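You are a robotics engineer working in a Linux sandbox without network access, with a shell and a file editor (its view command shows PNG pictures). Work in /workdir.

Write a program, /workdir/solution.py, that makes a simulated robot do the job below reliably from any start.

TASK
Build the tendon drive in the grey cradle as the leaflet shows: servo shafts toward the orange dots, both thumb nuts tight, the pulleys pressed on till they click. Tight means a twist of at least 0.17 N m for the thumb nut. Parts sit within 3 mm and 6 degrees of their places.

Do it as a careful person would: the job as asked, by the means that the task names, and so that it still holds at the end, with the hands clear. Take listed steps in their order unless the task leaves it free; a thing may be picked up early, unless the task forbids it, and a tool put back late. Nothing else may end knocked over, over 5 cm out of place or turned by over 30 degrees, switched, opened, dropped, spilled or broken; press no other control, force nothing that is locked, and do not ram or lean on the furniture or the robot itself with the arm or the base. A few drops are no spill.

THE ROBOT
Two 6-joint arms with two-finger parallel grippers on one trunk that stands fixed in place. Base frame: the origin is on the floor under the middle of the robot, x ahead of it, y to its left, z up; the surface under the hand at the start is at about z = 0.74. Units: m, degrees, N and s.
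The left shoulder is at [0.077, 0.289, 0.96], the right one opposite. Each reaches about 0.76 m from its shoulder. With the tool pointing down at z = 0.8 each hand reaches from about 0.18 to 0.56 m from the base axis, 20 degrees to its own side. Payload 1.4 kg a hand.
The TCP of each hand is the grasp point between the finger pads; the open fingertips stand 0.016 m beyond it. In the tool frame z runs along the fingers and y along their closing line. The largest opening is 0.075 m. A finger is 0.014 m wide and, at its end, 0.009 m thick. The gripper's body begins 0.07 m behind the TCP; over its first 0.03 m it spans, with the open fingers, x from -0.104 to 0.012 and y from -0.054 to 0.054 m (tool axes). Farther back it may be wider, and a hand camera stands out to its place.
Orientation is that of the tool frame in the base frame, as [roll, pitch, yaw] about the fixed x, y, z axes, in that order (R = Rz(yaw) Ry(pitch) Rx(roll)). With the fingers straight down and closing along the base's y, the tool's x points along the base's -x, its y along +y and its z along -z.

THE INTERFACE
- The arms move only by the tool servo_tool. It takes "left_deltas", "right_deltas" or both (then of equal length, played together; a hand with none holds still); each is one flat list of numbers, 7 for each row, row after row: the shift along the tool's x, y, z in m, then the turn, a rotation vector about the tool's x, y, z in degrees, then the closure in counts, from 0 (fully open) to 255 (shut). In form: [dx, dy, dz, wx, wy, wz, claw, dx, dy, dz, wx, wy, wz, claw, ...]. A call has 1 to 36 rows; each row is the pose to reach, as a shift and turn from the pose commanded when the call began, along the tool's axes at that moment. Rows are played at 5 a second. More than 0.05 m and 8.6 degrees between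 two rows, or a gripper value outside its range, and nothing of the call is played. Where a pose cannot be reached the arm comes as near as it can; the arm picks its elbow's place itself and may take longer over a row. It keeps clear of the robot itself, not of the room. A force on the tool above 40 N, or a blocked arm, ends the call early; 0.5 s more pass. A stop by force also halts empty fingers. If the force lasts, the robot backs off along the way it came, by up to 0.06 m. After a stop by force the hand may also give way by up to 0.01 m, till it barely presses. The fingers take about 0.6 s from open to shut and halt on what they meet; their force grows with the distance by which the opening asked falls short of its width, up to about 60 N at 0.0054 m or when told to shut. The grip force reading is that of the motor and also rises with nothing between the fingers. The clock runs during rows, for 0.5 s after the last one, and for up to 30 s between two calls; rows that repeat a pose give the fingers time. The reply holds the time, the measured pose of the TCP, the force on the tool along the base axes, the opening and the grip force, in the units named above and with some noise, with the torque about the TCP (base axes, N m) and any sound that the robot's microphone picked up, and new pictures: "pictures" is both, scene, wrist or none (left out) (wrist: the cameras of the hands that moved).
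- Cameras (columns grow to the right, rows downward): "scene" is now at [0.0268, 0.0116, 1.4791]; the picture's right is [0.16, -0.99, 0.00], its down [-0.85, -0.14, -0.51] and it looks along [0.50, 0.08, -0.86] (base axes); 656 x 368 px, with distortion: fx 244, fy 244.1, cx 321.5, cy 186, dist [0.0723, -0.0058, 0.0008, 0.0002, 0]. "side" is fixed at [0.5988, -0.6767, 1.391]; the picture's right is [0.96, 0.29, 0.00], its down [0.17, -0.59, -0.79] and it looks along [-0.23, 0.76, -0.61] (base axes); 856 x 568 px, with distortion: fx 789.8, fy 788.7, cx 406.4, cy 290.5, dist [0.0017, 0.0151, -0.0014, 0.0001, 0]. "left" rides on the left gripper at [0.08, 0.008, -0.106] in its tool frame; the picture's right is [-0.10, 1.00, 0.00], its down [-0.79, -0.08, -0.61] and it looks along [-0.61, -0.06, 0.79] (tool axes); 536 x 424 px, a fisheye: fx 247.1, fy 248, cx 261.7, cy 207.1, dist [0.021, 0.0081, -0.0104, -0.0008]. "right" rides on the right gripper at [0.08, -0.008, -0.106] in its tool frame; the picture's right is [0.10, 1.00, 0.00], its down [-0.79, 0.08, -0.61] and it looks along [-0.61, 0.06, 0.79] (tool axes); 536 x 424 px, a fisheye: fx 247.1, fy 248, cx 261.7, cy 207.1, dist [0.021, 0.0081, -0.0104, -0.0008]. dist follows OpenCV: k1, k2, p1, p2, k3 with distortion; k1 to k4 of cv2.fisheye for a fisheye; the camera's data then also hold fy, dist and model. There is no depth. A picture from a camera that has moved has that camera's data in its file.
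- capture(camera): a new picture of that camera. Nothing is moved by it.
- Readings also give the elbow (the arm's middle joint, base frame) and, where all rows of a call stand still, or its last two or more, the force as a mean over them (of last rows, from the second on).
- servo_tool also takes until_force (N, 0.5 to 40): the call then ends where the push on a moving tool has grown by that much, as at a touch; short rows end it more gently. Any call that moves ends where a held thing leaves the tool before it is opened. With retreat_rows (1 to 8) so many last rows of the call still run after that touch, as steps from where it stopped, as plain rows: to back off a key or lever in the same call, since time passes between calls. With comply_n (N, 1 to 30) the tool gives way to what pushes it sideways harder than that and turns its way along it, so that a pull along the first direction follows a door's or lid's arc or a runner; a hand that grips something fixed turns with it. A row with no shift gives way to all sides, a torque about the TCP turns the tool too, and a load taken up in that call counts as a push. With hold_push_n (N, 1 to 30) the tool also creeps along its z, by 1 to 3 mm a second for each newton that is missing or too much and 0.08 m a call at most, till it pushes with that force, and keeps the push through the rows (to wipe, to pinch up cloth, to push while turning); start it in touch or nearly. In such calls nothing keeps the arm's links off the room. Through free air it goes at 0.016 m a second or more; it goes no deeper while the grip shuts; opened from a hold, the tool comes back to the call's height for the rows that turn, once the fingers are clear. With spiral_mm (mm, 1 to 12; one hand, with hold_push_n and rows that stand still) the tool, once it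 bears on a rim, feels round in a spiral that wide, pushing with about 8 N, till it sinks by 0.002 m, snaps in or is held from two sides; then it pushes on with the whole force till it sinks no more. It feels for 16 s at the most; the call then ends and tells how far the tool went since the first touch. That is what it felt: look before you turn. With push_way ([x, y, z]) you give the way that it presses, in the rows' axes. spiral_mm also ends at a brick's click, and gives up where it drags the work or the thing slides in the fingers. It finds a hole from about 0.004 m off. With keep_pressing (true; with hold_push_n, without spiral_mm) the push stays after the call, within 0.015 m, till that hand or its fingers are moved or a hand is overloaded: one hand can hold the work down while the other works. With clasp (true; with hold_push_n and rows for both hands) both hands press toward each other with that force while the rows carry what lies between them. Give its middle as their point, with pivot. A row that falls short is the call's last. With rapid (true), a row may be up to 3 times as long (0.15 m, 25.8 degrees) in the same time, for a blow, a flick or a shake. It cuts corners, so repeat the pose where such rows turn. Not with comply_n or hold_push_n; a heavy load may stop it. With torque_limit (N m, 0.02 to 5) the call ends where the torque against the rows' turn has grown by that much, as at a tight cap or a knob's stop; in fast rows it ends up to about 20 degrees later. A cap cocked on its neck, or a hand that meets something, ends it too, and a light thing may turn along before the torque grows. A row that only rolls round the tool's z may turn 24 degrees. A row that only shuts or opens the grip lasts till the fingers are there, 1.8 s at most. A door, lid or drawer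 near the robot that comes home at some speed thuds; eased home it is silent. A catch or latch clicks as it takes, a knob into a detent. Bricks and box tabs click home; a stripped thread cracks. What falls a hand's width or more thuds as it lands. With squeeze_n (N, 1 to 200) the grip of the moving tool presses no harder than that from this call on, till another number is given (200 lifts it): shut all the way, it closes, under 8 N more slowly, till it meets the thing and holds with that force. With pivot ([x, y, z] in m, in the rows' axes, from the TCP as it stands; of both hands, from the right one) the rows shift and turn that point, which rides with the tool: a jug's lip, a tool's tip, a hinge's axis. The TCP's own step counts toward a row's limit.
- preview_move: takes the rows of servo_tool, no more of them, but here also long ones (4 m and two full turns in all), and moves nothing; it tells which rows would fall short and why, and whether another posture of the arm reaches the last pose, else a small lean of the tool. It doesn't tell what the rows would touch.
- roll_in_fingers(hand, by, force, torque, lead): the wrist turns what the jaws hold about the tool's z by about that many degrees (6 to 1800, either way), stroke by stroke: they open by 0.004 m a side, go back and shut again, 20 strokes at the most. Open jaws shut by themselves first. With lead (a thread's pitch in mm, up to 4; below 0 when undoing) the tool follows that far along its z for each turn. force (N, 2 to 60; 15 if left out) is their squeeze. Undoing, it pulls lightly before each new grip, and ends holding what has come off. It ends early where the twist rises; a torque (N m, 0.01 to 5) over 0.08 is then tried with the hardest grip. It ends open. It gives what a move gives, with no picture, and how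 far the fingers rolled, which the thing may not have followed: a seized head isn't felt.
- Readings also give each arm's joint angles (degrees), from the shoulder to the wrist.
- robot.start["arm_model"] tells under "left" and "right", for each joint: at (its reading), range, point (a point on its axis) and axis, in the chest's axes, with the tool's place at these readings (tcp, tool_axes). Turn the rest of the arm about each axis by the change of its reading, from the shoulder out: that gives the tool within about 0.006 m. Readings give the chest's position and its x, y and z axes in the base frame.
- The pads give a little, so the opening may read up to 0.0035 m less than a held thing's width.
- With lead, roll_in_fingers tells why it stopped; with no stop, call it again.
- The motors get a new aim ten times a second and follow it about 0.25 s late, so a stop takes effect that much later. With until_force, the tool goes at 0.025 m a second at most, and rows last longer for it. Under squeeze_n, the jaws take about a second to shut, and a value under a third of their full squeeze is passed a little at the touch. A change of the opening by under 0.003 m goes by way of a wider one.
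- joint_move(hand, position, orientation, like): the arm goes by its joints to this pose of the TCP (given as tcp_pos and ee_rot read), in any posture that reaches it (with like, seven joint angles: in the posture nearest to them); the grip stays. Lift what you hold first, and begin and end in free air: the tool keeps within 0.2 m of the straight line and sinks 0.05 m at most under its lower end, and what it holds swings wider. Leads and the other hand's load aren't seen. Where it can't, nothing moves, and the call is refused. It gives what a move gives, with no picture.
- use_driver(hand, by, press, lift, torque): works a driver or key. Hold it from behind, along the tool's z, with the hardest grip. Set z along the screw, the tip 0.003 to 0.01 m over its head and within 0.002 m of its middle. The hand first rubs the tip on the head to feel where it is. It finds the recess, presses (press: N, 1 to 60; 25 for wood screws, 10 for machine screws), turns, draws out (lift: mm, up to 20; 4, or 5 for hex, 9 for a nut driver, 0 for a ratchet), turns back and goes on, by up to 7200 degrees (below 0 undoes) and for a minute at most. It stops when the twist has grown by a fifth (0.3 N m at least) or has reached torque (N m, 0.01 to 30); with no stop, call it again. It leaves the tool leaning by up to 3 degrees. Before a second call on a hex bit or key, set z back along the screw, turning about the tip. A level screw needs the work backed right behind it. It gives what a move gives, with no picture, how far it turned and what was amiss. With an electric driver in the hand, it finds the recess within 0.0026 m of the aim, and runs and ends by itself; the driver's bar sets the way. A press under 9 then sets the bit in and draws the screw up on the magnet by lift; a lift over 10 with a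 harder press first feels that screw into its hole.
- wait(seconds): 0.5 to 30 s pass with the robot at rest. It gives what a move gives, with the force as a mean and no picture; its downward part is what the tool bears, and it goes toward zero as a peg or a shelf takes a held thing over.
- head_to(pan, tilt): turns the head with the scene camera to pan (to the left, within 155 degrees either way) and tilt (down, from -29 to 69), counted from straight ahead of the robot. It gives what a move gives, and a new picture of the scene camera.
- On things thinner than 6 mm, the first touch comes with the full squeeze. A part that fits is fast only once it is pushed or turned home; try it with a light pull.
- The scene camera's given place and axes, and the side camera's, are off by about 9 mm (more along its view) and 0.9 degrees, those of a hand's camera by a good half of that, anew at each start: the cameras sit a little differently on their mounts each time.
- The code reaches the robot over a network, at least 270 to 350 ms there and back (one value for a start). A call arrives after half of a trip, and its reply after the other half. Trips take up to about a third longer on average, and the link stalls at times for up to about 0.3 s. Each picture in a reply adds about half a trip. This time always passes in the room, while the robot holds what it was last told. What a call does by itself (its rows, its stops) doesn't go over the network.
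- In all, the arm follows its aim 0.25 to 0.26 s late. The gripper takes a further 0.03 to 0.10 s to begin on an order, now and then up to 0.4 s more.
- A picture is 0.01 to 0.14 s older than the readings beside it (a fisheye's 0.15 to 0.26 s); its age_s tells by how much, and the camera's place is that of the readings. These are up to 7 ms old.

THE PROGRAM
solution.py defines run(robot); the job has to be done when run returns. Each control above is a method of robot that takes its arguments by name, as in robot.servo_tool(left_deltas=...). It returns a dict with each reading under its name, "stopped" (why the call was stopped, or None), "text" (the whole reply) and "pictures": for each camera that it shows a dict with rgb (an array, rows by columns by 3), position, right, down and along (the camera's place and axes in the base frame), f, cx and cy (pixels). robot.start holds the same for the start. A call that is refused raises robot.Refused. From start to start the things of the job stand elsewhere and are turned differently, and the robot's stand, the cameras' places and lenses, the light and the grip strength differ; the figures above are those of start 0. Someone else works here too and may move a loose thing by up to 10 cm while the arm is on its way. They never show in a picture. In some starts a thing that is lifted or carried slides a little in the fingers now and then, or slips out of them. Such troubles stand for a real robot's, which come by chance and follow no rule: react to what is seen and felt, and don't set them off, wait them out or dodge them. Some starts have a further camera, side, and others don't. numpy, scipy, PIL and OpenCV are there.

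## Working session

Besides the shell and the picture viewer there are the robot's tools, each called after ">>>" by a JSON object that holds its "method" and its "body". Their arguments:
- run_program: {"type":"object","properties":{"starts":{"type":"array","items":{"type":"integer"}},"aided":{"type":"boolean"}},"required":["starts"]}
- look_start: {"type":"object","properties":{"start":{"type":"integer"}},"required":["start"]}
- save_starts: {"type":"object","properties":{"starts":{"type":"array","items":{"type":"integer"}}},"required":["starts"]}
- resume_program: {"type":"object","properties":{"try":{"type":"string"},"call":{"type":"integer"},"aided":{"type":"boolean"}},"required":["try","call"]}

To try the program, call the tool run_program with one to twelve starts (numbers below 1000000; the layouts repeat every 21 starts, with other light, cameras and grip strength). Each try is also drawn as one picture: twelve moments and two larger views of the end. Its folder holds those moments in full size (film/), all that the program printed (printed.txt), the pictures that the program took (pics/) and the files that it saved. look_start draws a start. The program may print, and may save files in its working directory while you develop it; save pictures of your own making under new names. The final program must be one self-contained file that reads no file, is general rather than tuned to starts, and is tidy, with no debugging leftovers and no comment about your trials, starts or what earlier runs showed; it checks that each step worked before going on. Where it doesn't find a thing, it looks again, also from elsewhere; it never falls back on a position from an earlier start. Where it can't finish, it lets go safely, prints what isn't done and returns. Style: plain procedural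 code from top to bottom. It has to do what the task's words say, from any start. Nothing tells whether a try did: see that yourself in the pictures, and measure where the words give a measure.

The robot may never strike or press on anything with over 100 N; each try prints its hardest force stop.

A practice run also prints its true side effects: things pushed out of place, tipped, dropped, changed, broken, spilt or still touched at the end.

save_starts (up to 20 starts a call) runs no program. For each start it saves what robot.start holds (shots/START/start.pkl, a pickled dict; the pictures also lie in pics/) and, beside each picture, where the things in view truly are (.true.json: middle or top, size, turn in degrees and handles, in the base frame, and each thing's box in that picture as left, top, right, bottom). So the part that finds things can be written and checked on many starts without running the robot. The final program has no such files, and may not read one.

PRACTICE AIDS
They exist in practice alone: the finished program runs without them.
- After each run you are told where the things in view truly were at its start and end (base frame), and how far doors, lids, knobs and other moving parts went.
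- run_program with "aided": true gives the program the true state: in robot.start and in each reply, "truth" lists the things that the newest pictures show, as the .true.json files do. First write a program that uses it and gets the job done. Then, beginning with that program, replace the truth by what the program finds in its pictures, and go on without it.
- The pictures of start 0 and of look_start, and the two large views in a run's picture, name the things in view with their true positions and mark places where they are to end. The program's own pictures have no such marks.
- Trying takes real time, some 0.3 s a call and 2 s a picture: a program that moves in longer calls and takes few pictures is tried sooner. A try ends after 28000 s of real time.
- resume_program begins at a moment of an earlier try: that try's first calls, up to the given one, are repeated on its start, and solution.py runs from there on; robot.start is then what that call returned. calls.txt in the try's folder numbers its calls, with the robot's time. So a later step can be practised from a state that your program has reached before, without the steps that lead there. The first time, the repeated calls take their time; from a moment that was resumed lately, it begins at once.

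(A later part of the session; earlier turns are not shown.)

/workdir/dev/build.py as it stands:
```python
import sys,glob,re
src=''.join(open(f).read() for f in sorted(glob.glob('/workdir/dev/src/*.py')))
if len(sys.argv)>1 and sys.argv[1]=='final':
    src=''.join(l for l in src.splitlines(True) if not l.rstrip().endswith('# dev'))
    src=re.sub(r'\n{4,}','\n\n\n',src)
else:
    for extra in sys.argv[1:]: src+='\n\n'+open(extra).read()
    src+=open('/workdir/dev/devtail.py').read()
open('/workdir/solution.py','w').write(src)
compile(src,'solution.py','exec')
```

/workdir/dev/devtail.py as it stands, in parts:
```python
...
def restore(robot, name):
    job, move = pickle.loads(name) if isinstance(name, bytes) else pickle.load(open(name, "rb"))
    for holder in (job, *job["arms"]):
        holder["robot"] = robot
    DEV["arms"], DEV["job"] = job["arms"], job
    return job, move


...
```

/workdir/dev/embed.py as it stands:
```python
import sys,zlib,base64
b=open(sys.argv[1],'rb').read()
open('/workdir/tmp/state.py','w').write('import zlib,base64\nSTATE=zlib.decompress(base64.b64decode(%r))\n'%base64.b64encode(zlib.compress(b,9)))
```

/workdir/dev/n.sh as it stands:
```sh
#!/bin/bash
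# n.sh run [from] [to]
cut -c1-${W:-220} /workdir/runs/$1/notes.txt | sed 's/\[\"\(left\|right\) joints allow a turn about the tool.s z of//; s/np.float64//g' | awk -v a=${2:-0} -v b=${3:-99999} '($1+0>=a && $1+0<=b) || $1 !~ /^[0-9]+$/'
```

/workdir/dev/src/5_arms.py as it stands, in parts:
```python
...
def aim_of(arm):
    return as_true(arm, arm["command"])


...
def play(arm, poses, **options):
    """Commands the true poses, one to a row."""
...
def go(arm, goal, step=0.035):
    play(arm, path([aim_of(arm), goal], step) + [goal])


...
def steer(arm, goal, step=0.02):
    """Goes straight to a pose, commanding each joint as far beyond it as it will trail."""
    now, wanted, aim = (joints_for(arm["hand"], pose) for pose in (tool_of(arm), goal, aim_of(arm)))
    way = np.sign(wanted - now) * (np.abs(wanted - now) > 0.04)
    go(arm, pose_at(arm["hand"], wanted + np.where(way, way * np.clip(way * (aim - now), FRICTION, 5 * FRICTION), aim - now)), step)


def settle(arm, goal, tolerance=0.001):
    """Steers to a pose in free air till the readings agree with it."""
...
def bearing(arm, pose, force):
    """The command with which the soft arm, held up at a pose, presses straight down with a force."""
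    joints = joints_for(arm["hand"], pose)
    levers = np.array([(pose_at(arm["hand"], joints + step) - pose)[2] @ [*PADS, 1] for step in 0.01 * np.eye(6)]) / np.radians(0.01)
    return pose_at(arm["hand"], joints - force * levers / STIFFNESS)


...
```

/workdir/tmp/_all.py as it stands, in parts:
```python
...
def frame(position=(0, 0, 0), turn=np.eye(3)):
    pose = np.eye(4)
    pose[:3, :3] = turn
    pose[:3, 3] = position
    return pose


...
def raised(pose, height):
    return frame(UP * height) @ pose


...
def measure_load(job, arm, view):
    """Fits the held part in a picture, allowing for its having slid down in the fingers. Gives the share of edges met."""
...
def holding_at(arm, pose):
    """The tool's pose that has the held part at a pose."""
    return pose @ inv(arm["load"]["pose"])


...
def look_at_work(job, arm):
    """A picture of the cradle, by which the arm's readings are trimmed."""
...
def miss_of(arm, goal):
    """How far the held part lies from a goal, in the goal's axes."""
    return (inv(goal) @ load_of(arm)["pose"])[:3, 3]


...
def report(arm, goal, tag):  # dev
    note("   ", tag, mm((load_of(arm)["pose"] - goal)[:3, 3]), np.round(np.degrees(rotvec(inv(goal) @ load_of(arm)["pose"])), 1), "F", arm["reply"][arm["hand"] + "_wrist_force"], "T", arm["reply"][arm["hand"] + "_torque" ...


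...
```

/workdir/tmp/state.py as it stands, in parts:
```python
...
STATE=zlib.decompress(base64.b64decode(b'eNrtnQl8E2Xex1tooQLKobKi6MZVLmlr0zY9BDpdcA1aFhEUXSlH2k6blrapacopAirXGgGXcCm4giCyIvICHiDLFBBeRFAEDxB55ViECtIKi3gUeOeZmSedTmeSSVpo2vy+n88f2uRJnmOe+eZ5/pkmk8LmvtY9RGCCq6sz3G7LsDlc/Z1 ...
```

```bash
cd /workdir && dev/n.sh 017_start10
```

```text
1 658s     circle 0 90 [ 1.9 -1.   6. ] [ 0.4 -0.1 -0.1] F [0.6, -1.0, 4.0] T [0.02, -0.03, -0.04] : [30.0, -200.0]"]
2 660s     circle 0.003 90 [ 2.1 -0.4  5.9] [ 0.6 -0.1 -0.1] F [2.0, -1.9, 4.4] T [0.03, -0.02, 0.0] : [30.0, -210.0]"]
3 661s     circle 0.003 180 [ 0.9 -1.5  5.9] [ 0.7 -0.1 -0.2] F [1.4, 0.2, 3.9] T [0.0, 0.02, -0.02] : [30.0, -200.0]"]
4 662s     circle 0.003 270 [ 0.7 -1.   5.8] [ 0.3 -0.1  0.1] F [-4.9, 3.6, 3.5] T [-0.14, -0.07, 0.05] : [30.0, -200.0]"]
5 664s     circle 0.003 360 [ 1.4 -0.5  5.9] [ 0.  -0.1  0.1] F [-2.6, 0.4, 3.4] T [0.0, -0.06, 0.0] : [30.0, -200.0]"]
6 665s     circle 0.005 90 [1.9 0.4 5.6] [ 0.2 -0.1 -0.2] F [2.3, -2.9, 4.2] T [0.02, 0.02, 0.0] : [30.0, -210.0]"]
7 667s     circle 0.005 180 [-0.3 -1.4  5.5] [ 0.7 -0.2 -0.2] F [-1.6, 2.2, 3.7] T [-0.15, -0.07, -0.04] : [30.0, -200.0]"]
8 668s     circle 0.005 270 [-0.  -2.2  5.8] [ 0.  -0.1 -0. ] F [-2.1, 2.7, 4.2] T [-0.08, -0.03, -0.05] : [30.0, -200.0]"]
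9 670s     circle 0.005 360 [ 1.6 -0.3  5.7] [-0.4  0.   0.2] F [-2.7, 0.0, 4.2] T [-0.04, -0.04, 0.02] : [30.0, -200.0]"]
10 671s     circle 0.007 90 [2.1 0.8 5.8] [ 0.5 -0.3 -0.2] F [2.1, -3.0, 3.9] T [0.01, -0.01, 0.06] : [30.0, -210.0]"]
11 673s     circle 0.007 180 [ 0.  -1.2  6. ] [ 1.3 -0.4 -0.2] F [1.5, -0.6, 4.6] T [-0.11, 0.0, -0.04] : [30.0, -200.0]"]
12 674s     circle 0.007 270 [-2.5 -2.6 -0.6] [-0.8  0.1  0.1] F [-3.1, 2.5, 1.4] T [-0.2, -0.27, -0.06] : [30.0, -200.0]", 'heard: snap']
13 676s     circle 0.007 360 [-0.8 -0.4 -0.6] [-1.3  0.1  0.2] F [-2.4, -0.3, 1.6] T [0.02, -0.39, 0.02] : [30.0, -200.0]"]
14 676s     work 0.93 [ 0.2 -0.5 -0.5] [ 0.   0.1 -0. ]
14 676s     load [0.45, 0.2, 0.2] [ 0.  -0.   0.3] [ 0.  -0.3  0. ] gap 26.8 ERR [-0.3 -1.1 -1. ] true [-10.   0.  49.] tilt 1
14 676s CHECKPOINT in
16 681s     push 6 [-1.1 -1.2 -1.8] [-0.4 -0.2  0.1] F [2.3, -1.8, 7.5] T [-0.03, 0.1, 0.04] : [30.0, -200.0]"]
17 683s     push 10 [-1.6 -0.9 -2.2] [-0.3 -0.3 -0.1] F [-0.6, 0.4, 10.3] T [0.09, 0.18, -0.02] : [30.0, -200.0]"]
18 685s     push 14 [-1.9 -0.9 -2.5] [-0.3 -0.3 -0.2] F [0.5, -0.6, 14.3] T [0.0, 0.14, 0.01] : [30.0, -200.0]"]
19 688s     push 18 [-2.3 -0.6 -2.9] [-0.4 -0.3 -0.3] F [0.2, 0.8, 19.0] T [0.01, 0.12, 0.02] : [30.0, -200.0]"]
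20 688s     work 0.81 [1.9 0.  1.5] [-0.  0.  0.]
20 688s     load [0.46, 0.2, 0.2] [ 0.  -0.   0.3] [-0.  -0.3  0. ] gap 26.5 ERR [ 0.7 -0.5 -1.5] true [-11.   0.  49.] tilt 1
21 692s     push 22 [-2.6 -0.2 -2.8] [-0.6 -0.2 -0.2] F [1.1, -0.7, 23.3] T [-0.02, 0.1, -0.07] : [30.0, -200.0]"]
22 694s     push 26 [-3.9  0.4 -4.9] [-1.  -0.2 -0.2] F [-0.7, 0.0, 27.1] T [-0.12, -0.09, -0.06] : [30.0, -200.0]"]
23 696s     push 30 [-4.8  1.8 -7.6] [-1.1 -0.2 -0.1] F [-0.7, -1.1, 30.1] T [-0.08, -0.06, -0.05] : [30.0, -210.0]"]
24 698s     push 34 [-5.3  1.8 -8.3] [-1.3 -0.1 -0. ] F [0.9, -1.8, 36.8] T [-0.17, -0.19, -0.06] : [30.0, -200.0]"]
25 699s     work 0.9 [ 5.6 -2.7  6.2] [-0.3 -0.3 -0.1]
25 699s     load [0.47, 0.2, 0.2] [ 0.1 -0.   0.4] [-0.  -0.2  0. ] gap 26.5 ERR [ 0.4 -0.8 -2. ] true [-10.   0.  49.] tilt 0
25 699s CHECKPOINT pushed
```

```bash
cd /workdir && python3 dev/embed.py runs/014_start10/state076.pkl; cat > dev/x4.py <<'E'
def run(robot):
    job, move = restore(robot, STATE)
    arm, goal = move["arm"], move["goal"]
    play(arm, [aim_of(arm)] * 4, squeeze_n=35)
    for trial, (size, angle) in enumerate([(0, 0), (2, 0), (2, 90), (2, 180), (2, 270), (3.5, 45), (3.5, 135), (3.5, 225), (3.5, 315), (0, 0)]):
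        target = frame(size / 1e3 * np.array([np.cos(np.radians(angle)), np.sin(np.radians(angle)), 0])) @ goal
        settle(arm, holding_at(arm, raised(target, 0.011)))
        measure_load(job, arm, look_at_work(job, arm))
        steer(arm, holding_at(arm, raised(target, 0.003)), 0.002)
        middle = bearing(arm, holding_at(arm, raised(target, 0.006)), 3.5)
        go(arm, middle, 0.003)
        report(arm, goal, "LANDED %s %s" % (size, angle))
        for turn in range(10):
            if miss_of(arm, goal)[2] < 0.0035:
                break
            play(arm, [frame((0.004 + (turn + k / 12) * 0.0012) * np.array([np.cos(k * np.pi / 6), np.sin(k * np.pi / 6), 0])) @ middle for k in range(12)])
            report(arm, goal, "turn %d" % turn)
        if miss_of(arm, goal)[2] < 0.0035:
            home = holding_at(arm, goal)
            go(arm, bearing(arm, home, 12), 0.004)
            report(arm, goal, "pressed")
            for force in (0, -4, -7, -10, -14, -18, -24) if trial < 2 else (-4, -14, -20):
                go(arm, bearing(arm, home, force), 0.006)
                if trial < 2:
                    report(arm, goal, "pulled %d" % force)
                if miss_of(arm, goal)[2] > 0.005:
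                    break
        go(arm, holding_at(arm, raised(goal, 0.02)))
E
python3 dev/build.py tmp/state.py dev/x4.py
```

```text
(no output)
```

>>> {"method": "resume_program", "body": {"try": "014_start10", "call": 373, "aided": true}}

```text
start 10: the program ran to its end; ended at 918 s after 128 calls; force stops 0; side effects: wh pulley2 is still touched; picture: runs/018_start10/film.png
truly, at the start (base frame, m): servo middle [0.46, 0.329, 0.765], turned -139.0 degrees; servo middle [0.357, 0.152, 0.765], turned -27.0 degrees; servo middle [0.309, 0.193, 0.765], turned 177.0 degrees; clamp plate middle [0.548, 0.145, 0.756], turned -105.0 degrees; thumb nut middle [0.502, -0.007, 0.746], turned 112.0 degrees; thumb nut middle [0.385, -0.078, 0.746], turned -138.0 degrees; tendon pulley middle [0.406, -0.135, 0.747], turned 80.0 degrees; tendon pulley middle [0.374, 0.245, 0.747], turned -167.0 degrees; tendon pulley middle [0.342, 0.032, 0.747], turned 4.0 degrees; plate rest middle [0.548, 0.145, 0.747], turned -105.0 degrees; folded orange t-shirt middle [0.466, -0.387, 0.792], turned -90.0 degrees; folded orange t-shirt middle [0.466, -0.392, 0.771], turned -89.0 degrees
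truly, at the end (base frame, m): servo middle [0.436, 0.112, 0.771], turned -90.0 degrees; servo middle [0.436, 0.188, 0.771], turned -90.0 degrees; servo middle [0.436, 0.15, 0.771], turned 90.0 degrees; clamp plate middle [0.436, 0.151, 0.786], turned -90.0 degrees; thumb nut middle [0.502, -0.007, 0.746], turned 112.0 degrees; thumb nut middle [0.436, 0.065, 0.794], turned 123.0 degrees; tendon pulley middle [0.406, -0.135, 0.747], turned 80.0 degrees; tendon pulley middle [0.374, 0.245, 0.747], turned -167.0 degrees; tendon pulley middle [0.427, 0.151, 0.819], turned 20.0 degrees; plate rest middle [0.548, 0.145, 0.747], turned -105.0 degrees; leaflet middle [0.78, 0.243, 0.873], turned -80.0 degrees; folded orange t-shirt middle [0.466, -0.387, 0.792], turned -90.0 degrees; folded orange t-shirt middle [0.466, -0.392, 0.771], turned -89.0 degrees; folded orange t-shirt middle [0.466, -0.387, 0.75], turned -91.0 degrees
calls 128 sim 917.5 real 230 cpu 10
```

```bash
cd /workdir && dev/n.sh 018_start10 | grep -v -E "settled|work" | sed 's/ T \[[^]]*\] : \[[^]]*\]//'
```

```text
3 651s     load [0.52, 0.53, 0.17] [ 0.  -0.   0.2] [-0.  -0.3  0. ] gap 27.0 ERR [-0.1 -0.5 -1.4] true [-10.   1.  60.] tilt 0
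5 655s     LANDED 0 0 [-2.4 -0.4  1.6] [-0.6 -0.2  0. ] F [-6.5, 3.2, 1.0]"]
6 658s     pressed [-2.1 -0.9 -2.7] [-0.2 -0.4 -0.1] F [-2.5, 0.6, 12.0]", 'heard: snap']
7 661s     pulled 0 [-0.7 -0.1 -1.2] [-0.1  0.1 -0.1] F [-0.3, -0.1, -0.8]"]
8 662s     pulled -4 [-0.4 -0.3 -0.7] [ 0.   0.1 -0.1] F [0.9, -0.5, -4.5]"]
9 664s     pulled -7 [ 9.6 -3.1 16.4] [ 2.5  0.7 -0.2] F [-3.5, 2.2, -1.4]", 'heard: pop']
14 670s     load [0.54, 0.55, 0.21] [ 0.  -0.   0.2] [-0.  -0.4  0. ] gap 27.0 ERR [-0.6 -0.2 -1. ] true [-8.  0. 61.] tilt 0
16 675s     LANDED 2 0 [-0.8 -0.9  2.9] [-0.4 -0.3 -0.1] F [-0.4, 1.0, 1.2]"]
17 678s     pressed [-2.  -1.2 -2.6] [-0.5 -0.5 -0.1] F [0.5, 0.8, 10.8]", 'heard: snap']
18 680s     pulled 0 [-1.1 -0.7 -1.1] [-0.2 -0.1 -0.1] F [-0.2, -1.3, -1.0]"]
19 682s     pulled -4 [-0.3 -0.6 -0.8] [-0.1 -0.1 -0.2] F [1.6, -0.7, -4.1]"]
20 683s     pulled -7 [ 8.2 -1.9 13.2] [2.  0.5 0. ] F [-0.6, -0.7, -4.4]", 'heard: pop']
26 690s     load [0.56, 0.57, 0.2] [ 0.  -0.   0.2] [-0.  -0.3  0. ] gap 27.0 ERR [ 0.1 -0.2 -1.1] true [-11.   3.  62.] tilt 0
28 696s     LANDED 2 90 [-2.2  2.6  5.2] [-0.4 -0.1 -0.1] F [-1.7, 0.6, 2.3]"]
29 699s     turn 0 [-1.9  2.1  5.1] [-1.1  0.1  0.2] F [-2.8, 1.4, 3.4]"]
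30 702s     turn 1 [-1.1  2.5  5.2] [-1.3  0.1  0.1] F [-2.8, 0.9, 4.0]"]
31 705s     turn 2 [-1.8  0.4  5. ] [-1.5  0.1 -0. ] F [-3.1, 0.4, 1.9]"]
32 709s     turn 3 [-0.3 -0.6 -1.3] [-1.6  0.   0.2] F [-4.6, 1.4, 0.6]", 'heard: snap']
33 712s     pressed [-1.6 -1.  -2.7] [-0.5 -0.3  0.1] F [0.8, -1.9, 12.6]"]
38 720s     load [0.53, 0.54, 0.19] [ 0.  -0.   0.2] [-0.  -0.4  0. ] gap 27.0 ERR [-0.1 -1.  -1.6] true [-12.   2.  61.] tilt 0
40 725s     LANDED 2 180 [-2.   0.3  5.3] [-0.1 -0.1 -0. ] F [1.0, 0.2, 2.6]"]
41 728s     turn 0 [-1.8 -0.5  4.7] [-0.8  0.  -0. ] F [-2.8, 2.0, 3.3]"]
42 731s     turn 1 [-0.7 -0.8 -0.1] [-0.8  0.1  0. ] F [-2.0, 0.5, 0.1]"]
43 734s     pressed [-1.3 -1.  -2.3] [-0.6 -0.2 -0. ] F [4.5, -2.8, 10.4]", 'heard: snap']
49 744s     load [0.55, 0.57, 0.23] [ 0.  -0.1  0.1] [-0.  -0.5  0. ] gap 27.0 ERR [-0.3 -0.7 -1.1] true [-9. -2. 61.] tilt 0
51 749s     LANDED 2 270 [-0.4 -1.6  4.1] [-0.3  0.1 -0.1] F [-0.1, 0.4, 2.8]"]
52 752s     turn 0 [-0.8 -1.4 -0.4] [-1.2  0.2  0.1] F [-2.0, 1.1, 1.2]"]
53 755s     pressed [-1.3 -0.2 -2.6] [-0.5 -0.1  0.1] F [2.0, -0.1, 11.0]", 'heard: snap']
61 768s     load [0.51, 0.52, 0.18] [ 0.  -0.   0.2] [-0.  -0.4  0. ] gap 27.0 ERR [ 0.1 -0.7 -0.7] true [-9.  3. 59.] tilt 0
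63 772s     LANDED 3.5 45 [1.4 2.6 4.9] [-0.4  0.1  0.1] F [1.2, -0.8, 3.6]"]
64 775s     turn 0 [1.2 1.6 4.5] [-0.9 -0.1  0.4] F [-1.5, 0.1, 2.3]"]
65 778s     turn 1 [-0.1  0.4 -1.3] [-1.1 -0.3  0.2] F [-3.6, 1.0, 0.2]", 'heard: snap']
66 782s     pressed [-1.6 -1.3 -2.6] [-0.6 -0.3 -0.1] F [-2.2, 0.5, 12.3]"]
74 794s     load [0.52, 0.54, 0.21] [ 0.  -0.   0.3] [-0.  -0.3  0. ] gap 27.0 ERR [-0.3 -0.5 -0.7] true [-16.   3.  61.] tilt 0
76 799s     LANDED 3.5 135 [-5.4  2.8  5.6] [-0.5 -0.4  0. ] F [0.1, -0.1, 3.6]"]
77 802s     turn 0 [-4.6  2.6  5.5] [-1.4 -0.   0.1] F [-2.1, 0.9, 3.0]"]
78 805s     turn 1 [-4.1  2.7  5.2] [-1.3  0.1  0.4] F [-5.3, 2.3, 5.3]"]
79 809s     turn 2 [-3.2  1.6  5.3] [-1.3  0.2  0.2] F [-4.0, 1.1, 3.2]"]
80 812s     turn 3 [-3.2 -0.1  5.5] [-1.7  0.3  0.1] F [-5.7, 2.0, 2.9]"]
81 815s     turn 4 [-2.7 -1.2  5.4] [-1.6  0.3  0.1] F [-2.9, 0.1, 1.7]"]
82 818s     turn 5 [-0.6 -0.4 -0.9] [-1.5  0.3  0. ] F [-2.6, 0.9, -2.0]", 'heard: snap']
83 821s     pressed [-1.8 -1.5 -2.1] [-0.6 -0.2 -0.1] F [2.5, -2.3, 10.5]"]
91 834s     load [0.55, 0.55, 0.21] [ 0.  -0.   0.2] [-0.  -0.4  0. ] gap 27.0 ERR [-0.6 -0.6 -1.2] true [-12.  -2.  61.] tilt 0
93 839s     LANDED 3.5 225 [-2.9 -3.4  5. ] [-0.1 -0.2 -0.1] F [-0.3, -0.3, 2.7]"]
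94 842s     turn 0 [-2.1 -2.6  4.9] [-1.  -0.1  0.2] F [-8.4, 3.1, 1.2]"]
95 845s     turn 1 [-1.8 -1.8 -0.2] [-1.   0.2  0.2] F [-1.7, 1.2, 0.4]"]
96 848s     pressed [-1.7 -0.7 -2.5] [-0.5 -0.1  0.1] F [1.9, -1.6, 12.0]", 'heard: snap']
104 860s     load [0.51, 0.51, 0.26] [ 0.  -0.1  0.2] [-0.  -0.3  0. ] gap 27.0 ERR [-0.5 -0.7 -0.7] true [-7. -1. 61.] tilt 0
106 865s     LANDED 3.5 315 [ 2.2 -2.6  5.1] [-0.1 -0.  -0.1] F [-3.0, 1.5, 2.4]"]
107 868s     turn 0 [ 2.4 -3.1  5.1] [-1.   0.1  0.1] F [-3.7, 1.7, 2.3]"]
108 872s     turn 1 [ 1.9 -3.4  5.2] [-1.5  0.2  0.2] F [-4.1, 0.9, 2.2]"]
109 875s     turn 2 [ 3.  -4.8  5.1] [-1.3  0.2 -0. ] F [-8.2, 3.9, 3.3]"]
110 878s     turn 3 [ 1.7 -5.2  5.1] [-1.8  0.3  0.1] F [-3.1, 0.5, 2.1]"]
111 882s     turn 4 [ 1.9 -4.5  5.1] [-1.9  0.3 -0. ] F [-3.1, 0.3, 2.3]"]
112 885s     turn 5 [ 0.2 -1.4  3.7] [-2.8  0.9  0.3] F [-3.6, 2.3, 1.7]"]
113 888s     turn 6 [ 0.1 -1.1 -0.5] [-3.2  0.9  0.3] F [-4.0, 1.5, 1.6]"]
114 891s     pressed [-1.1 -0.5 -2.8] [-0.7  0.   0.1] F [1.8, -1.5, 11.6]"]
122 904s     load [0.52, 0.53, 0.41] [-0.1  0.  -0.6] [ 0.  -0.2 -0. ] gap 27.0 ERR [ 0.4 -0.3 -0.8] true [-10.   1.  60.] tilt 0
124 908s     LANDED 0 0 [-0.4  0.6  0.1] [-0.5 -0.2 -0.1] F [-0.6, 0.1, 0.6]"]
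125 911s     pressed [-1.1 -1.1 -2. ] [-0.5 -0.4 -0.2] F [4.9, -1.7, 10.9]", 'heard: snap']
```

```bash
cd /workdir; wc -l dev/src/*.py dev/devtail.py; cat dev/src/1_geometry.py dev/src/2_shapes.py
```

```text
  117 dev/src/1_geometry.py
  117 dev/src/2_shapes.py
  276 dev/src/3_vision.py
  158 dev/src/4_planning.py
  154 dev/src/5_arms.py
  107 dev/src/6_survey.py
  184 dev/src/7_handling.py
   37 dev/src/8_run.py
  116 dev/devtail.py
 1266 total
"""Builds the tendon drive in its cradle: three servos, the clamp plate, two thumb nuts, three pulleys.

The head camera finds the parts. The hand cameras measure them by fitting their shapes to the edges in the
picture, and the same fits of the cradle tell how far the arms' joints lie from their readings.
Lengths are in m and angles in degrees; shapes are given in mm.
"""
import itertools

import cv2
import numpy as np
from scipy.optimize import least_squares
from scipy.ndimage import distance_transform_edt
from scipy.spatial import ConvexHull
from scipy.spatial.transform import Rotation

TABLE = 0.74
UP = np.array([0.0, 0.0, 1.0])
SIDE = {"left": 1.0, "right": -1.0}


# ---------------------------------------------------------------- poses and the arms' geometry

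def rot(vector):
    return cv2.Rodrigues(np.asarray(vector, float))[0]


def rotvec(pose):
    return Rotation.from_matrix(pose[..., :3, :3]).as_rotvec()


def frame(position=(0, 0, 0), turn=np.eye(3)):
    pose = np.eye(4)
    pose[:3, :3] = turn
    pose[:3, 3] = position
    return pose


def inv(pose):
    return np.linalg.inv(pose)


def carry(pose, points):
    return np.asarray(points) @ pose[:3, :3].T + pose[:3, 3]


def yawed(degrees):
    return rot(UP * np.radians(degrees))


def yaw_of(pose):
    return np.degrees(np.arctan2(pose[1, 0], pose[0, 0]))


def raised(pose, height):
    return frame(UP * height) @ pose


def spun(pose, point, degrees):
    """The pose turned about the upright line through a point."""
    return frame(point, yawed(degrees)) @ frame(-np.asarray(point)) @ pose


def apart(one, other):
    """The distance and the angle between two poses."""
    return np.linalg.norm(one[:3, 3] - other[:3, 3]), np.degrees(np.linalg.norm(rotvec(inv(one) @ other)))


def between(one, other, share):
    return frame(one[:3, 3] + share * (other - one)[:3, 3], one[:3, :3] @ rot(share * rotvec(inv(one) @ other)))


def tool_turn(heading, tilt, roll=0.0):
    """Fingers down, the camera behind them as seen along heading, the tips leaning ahead by tilt."""
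    return yawed(heading) @ rot([np.radians(roll), 0, 0]) @ rot([0, -np.radians(tilt), 0]) @ np.diag([-1.0, 1.0, -1.0])


def shoulder_of(hand):
    return np.array([0.06, 0.3 * SIDE[hand], 0.96])


UPPER_ARM, FOREARM, ELBOW_STRAIGHT = 0.264, 0.25224, 13.76
LOW = np.array([-100.0, -85.0, ELBOW_STRAIGHT + 7, -85.0, 12.0, -115.0])
HIGH = np.array([100.0, 115.0, 165.0, 85.5, 168.0, 115.0])


def joints_for(hand, pose):
    """The six joint angles for a tool pose, or for a stack of them; out of reach, the elbow comes out straight."""
    side, x, z = SIDE[hand], pose[..., :3, 0], pose[..., :3, 2]
    wrist = pose[..., :3, 3] - 0.044 * x - 0.1663 * z - shoulder_of(hand)
    swing = np.arctan2(wrist[..., 1], wrist[..., 0])
    out = np.stack([np.cos(swing), np.sin(swing), 0 * swing], -1)
    across = np.cross(UP, out)
    ahead = np.cross(z, across)
    ahead /= np.linalg.norm(ahead, axis=-1, keepdims=True) + 1e-12
    bend = wrist - 0.074 * np.cross(across, ahead)
    far, high = (bend * out).sum(-1) - 0.02, bend[..., 2]
    elbow = np.arccos(np.clip((far ** 2 + high ** 2 - UPPER_ARM ** 2 - FOREARM ** 2) / (2 * UPPER_ARM * FOREARM), -1, 1))
    shoulder = np.arctan2(far, high) - np.arctan2(FOREARM * np.sin(elbow), UPPER_ARM + FOREARM * np.cos(elbow))
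    elbow = elbow + np.radians(ELBOW_STRAIGHT)
    pitch = np.arctan2(-ahead[..., 2], (ahead * out).sum(-1)) - shoulder - elbow + np.pi
    lean = np.pi / 2 + side * np.arcsin(np.clip((z * across).sum(-1), -1, 1))
    roll = side * np.arctan2((np.cross(ahead, x) * z).sum(-1), -(ahead * x).sum(-1))
    return np.degrees(np.stack([-side * swing, shoulder, elbow, pitch, lean, roll], -1))


def pose_at(hand, joints):
    side = SIDE[hand]
    swing, shoulder, elbow, pitch, lean, roll = np.radians(joints)
    out = np.array([np.cos(swing), -side * np.sin(swing), 0.0])
    across = np.array([-out[1], out[0], 0.0])
    fore, level = shoulder + elbow - np.radians(ELBOW_STRAIGHT), shoulder + elbow + pitch - np.pi
    bend = 0.02 * out + UPPER_ARM * (np.sin(shoulder) * out + np.cos(shoulder) * UP) + FOREARM * (np.sin(fore) * out + np.cos(fore) * UP)
    ahead, down = np.cos(level) * out - np.sin(level) * UP, -np.sin(level) * out - np.cos(level) * UP
    z = np.sin(lean) * down - side * np.cos(lean) * across
    x = side * np.sin(roll) * np.cross(z, ahead) - np.cos(roll) * ahead
    return frame(shoulder_of(hand) + bend + 0.074 * down + 0.044 * x + 0.1663 * z, np.column_stack([x, np.cross(z, x), z]))


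# ---------------------------------------------------------------- the things' shapes

WOOD, GREY, ORANGE, WHITE, BLACK, BRASS, STEEL = range(7)
TINTS = np.array([[[165, 120, 70], [165, 120, 70]], [[50, 53, 53], [113, 118, 116]], [[95, 35, 8], [205, 105, 42]],
                  [[120, 115, 100], [220, 220, 212]], [[28, 26, 23], [42, 42, 41]], [[110, 65, 12], [200, 175, 75]],
                  [[130, 130, 128], [190, 190, 188]]], float)  # for each paint: upright faces, level faces


def box(x, y, z, paint=BLACK, holes=(), corner=0.0):
    """A box between the given bounds; edges are left out within `corner` of its upright edges."""
    return {"lo": np.array([min(x), min(y), z[0]]) / 1e3, "hi": np.array([max(x), max(y), z[1]]) / 1e3,
            "round": False, "paint": paint, "holes": holes, "corner": corner / 1e3}


def rod(x, y, radius, z, paint=BLACK, holes=()):
    return dict(box((x - radius, x + radius), (y - radius, y + radius), z, paint, holes), round=True)


POCKETS = ((1, -38), (-1, 0), (1, 38))  # for each pocket: the end that has the dots, and its place along the cradle
STUDS = (-85, 85)
SHAPES = {
    "cradle": [box((-45.7, 45.7), (-99.6, 99.6), (1.1, 6.1), GREY),
               box((-30.9, 30.9), (-59.7, 59.7), (6.1, 23.8), GREY, [box((-20.8, 20.8), (y - 10.7, y + 10.7), (6, 40)) for _, y in POCKETS], 3),
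               *[box((-20.8, 20.8), (y - 10.7, y + 10.7), (6, 6.5)) for _, y in POCKETS],
               *[box((-11.7, 11.7), (99.6 * end, 121.8 * end), (0.8, 4.2), GREY) for end in (-1, 1)],
               *[rod(0, y, 7.7, (6.1, 42), GREY) for y in STUDS], *[rod(0, y, 2.2, (42, 59.3), STEEL) for y in STUDS],
               *[rod(38.4 * end, y, 5.6, (6.1, 6.4), ORANGE) for end, y in POCKETS],
               *[rod(26.3 * end, y, 3.05, (23.8, 24.1), ORANGE) for end, y in POCKETS]],
    "servo": [box((-19.5, 19.5), (-9.7, 9.7), (1.2, 37.2)), box((-27, 27), (-9.1, 9.1), (27.8, 29.7)),
              rod(10, 0, 5.8, (37.2, 43)), rod(10, 0, 2.4, (43, 49.4), BRASS)],
    "plate": [box((-23.4, 23.4), (-98.3, 98.3), (0.5, 5), WHITE,
                  [rod(10 * end, y, 7, (-1, 9)) for end, y in POCKETS] + [rod(0, y, 2.95, (-1, 9)) for y in STUDS], 7)],
    "rest": [box((-29.7, 29.7), (57.6 * end, 66.5 * end), (1.1, 14.2)) for end in (-1, 1)],
    "nut": [rod(0, 0, 12.2, (3.3, 13.3), BRASS, [rod(0, 0, 3, (-1, 20))])],
    "pulley": [rod(0, 0, 14.05, (1.4, 14.05), ORANGE), rod(0, 0, 2.9, (13.9, 14.1), STEEL)],
}
ROUND, SMALL = ("nut", "pulley"), ("nut", "pulley", "servo")
REST_HEIGHT = 0.0145
PLACES = {  # where the parts belong, in the cradle's frame and in the leaflet's order
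    "servo": [frame([0, y / 1e3, 0.006], yawed(90 - 90 * end)) for end, y in POCKETS],
    "plate": [frame([0, 0, 0.0428])],
    "nut": [frame([0, y / 1e3, 0.0475]) for y in STUDS],
    "pulley": [frame([0.01 * end, y / 1e3, 0.049]) for end, y in POCKETS]}


def thing_at(kind, pose):
    return {"kind": kind, "pose": pose}


def span(shape, eye, rays):
    """Where the rays enter and leave a shape, and the axes of the faces that they cross there."""
    a, b = (shape["lo"] - eye) / rays, (shape["hi"] - eye) / rays
    near, far = np.minimum(a, b), np.maximum(a, b)
    if shape["round"]:
        off = eye[:2] - (shape["lo"][:2] + shape["hi"][:2]) / 2
        flat, toward = (rays[:, :2] ** 2).sum(1), rays[:, :2] @ off
        square = toward ** 2 - flat * (off @ off - (shape["hi"][0] - shape["lo"][0]) ** 2 / 4)
        root = np.sqrt(np.maximum(square, 0))
        near[:, :2] = ((-toward - root) / flat)[:, None]
        far[:, :2] = np.where(square > 0, (root - toward) / flat, -1.0)[:, None]
    return near.max(1), far.min(1), near.argmax(1), far.argmin(1)


BOUNDS = {kind: {"lo": np.min([shape["lo"] for shape in shapes], 0), "hi": np.max([shape["hi"] for shape in shapes], 0), "round": False}
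          for kind, shapes in SHAPES.items()}


def cast(things, eye, rays):
    """The depth and the tint's number of what each ray meets first; the table lies behind all."""
    depth, tint = np.full(len(rays), 9.0), np.full(len(rays), 2 * WOOD)
    for thing in things:
        pose = thing["pose"]
        origin, ways = (eye - pose[:3, 3]) @ pose[:3, :3], rays @ pose[:3, :3] + 1e-12
        enter, leave, _, _ = span(BOUNDS[thing["kind"]], origin, ways)
        some = np.flatnonzero((enter < leave) & (leave > 0))
        for shape in SHAPES[thing["kind"]] if len(some) else ():
            enter, leave, axis, _ = span(shape, origin, ways[some])
            for hole in shape["holes"]:
                begin, end, _, wall = span(hole, origin, ways[some])
                through = (begin <= enter) & (enter < end)
                enter, axis = np.where(through, end, enter), np.where(through, wall, axis)
            hit = (enter < leave) & (enter > 0) & (enter < depth[some])
            depth[some[hit]], tint[some[hit]] = enter[hit], 2 * shape["paint"] + (axis[hit] == np.abs(pose[2, :3]).argmax())
    return depth, tint


def outline(shapes, eye, step):
    """Points on the shapes' edges and on their outlines as seen from eye, with the edges' directions."""
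    points, ways, lines = [], [], []
    for solid in shapes:
        for shape in (solid, *solid["holes"]):
            lo, hi = shape["lo"], shape["hi"]
            levels = max(lo[2], solid["lo"][2]), min(hi[2], solid["hi"][2])
            if shape["round"]:
                middle, radius = (lo + hi) / 2, (hi[0] - lo[0]) / 2
                angles = np.linspace(0, 2 * np.pi, max(10, int(2 * np.pi * radius / step)), endpoint=False)
                for z in levels if levels[1] - levels[0] > 0.0006 else levels[1:]:
                    points.append(np.column_stack([middle[0] + radius * np.cos(angles), middle[1] + radius * np.sin(angles), 0 * angles + z]))
                    ways.append(np.column_stack([-np.sin(angles), np.cos(angles), 0 * angles]))
                off = eye[:2] - middle[:2]
                spread = np.arccos(min(1.0, radius / (np.linalg.norm(off) + 1e-9)))
                posts = [middle[:2] + radius * np.array([np.cos(a), np.sin(a)]) for a in np.arctan2(off[1], off[0]) + np.array([-spread, spread])]
            else:
                posts = [(lo[0], lo[1]), (hi[0], lo[1]), (hi[0], hi[1]), (lo[0], hi[1])]
                lines += [((*posts[k - 1], z), (*posts[k], z), shape["corner"] + 0.0005) for z in levels for k in range(4)]
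            if shape is solid and shape["corner"] < 0.001:
                lines += [((*post, levels[0]), (*post, levels[1]), 0.0003) for post in posts]
    for begin, end, margin in lines:
        way = np.subtract(end, begin)
        length = np.linalg.norm(way)
        count = int((length - 2 * margin) / step)
        if count > 0:
            points.append(begin + (margin + (np.arange(count)[:, None] + 0.5) / count * (length - 2 * margin)) * way / length)
            ways.append(np.tile(way / length, (count, 1)))
    return np.vstack(points), np.vstack(ways)
```

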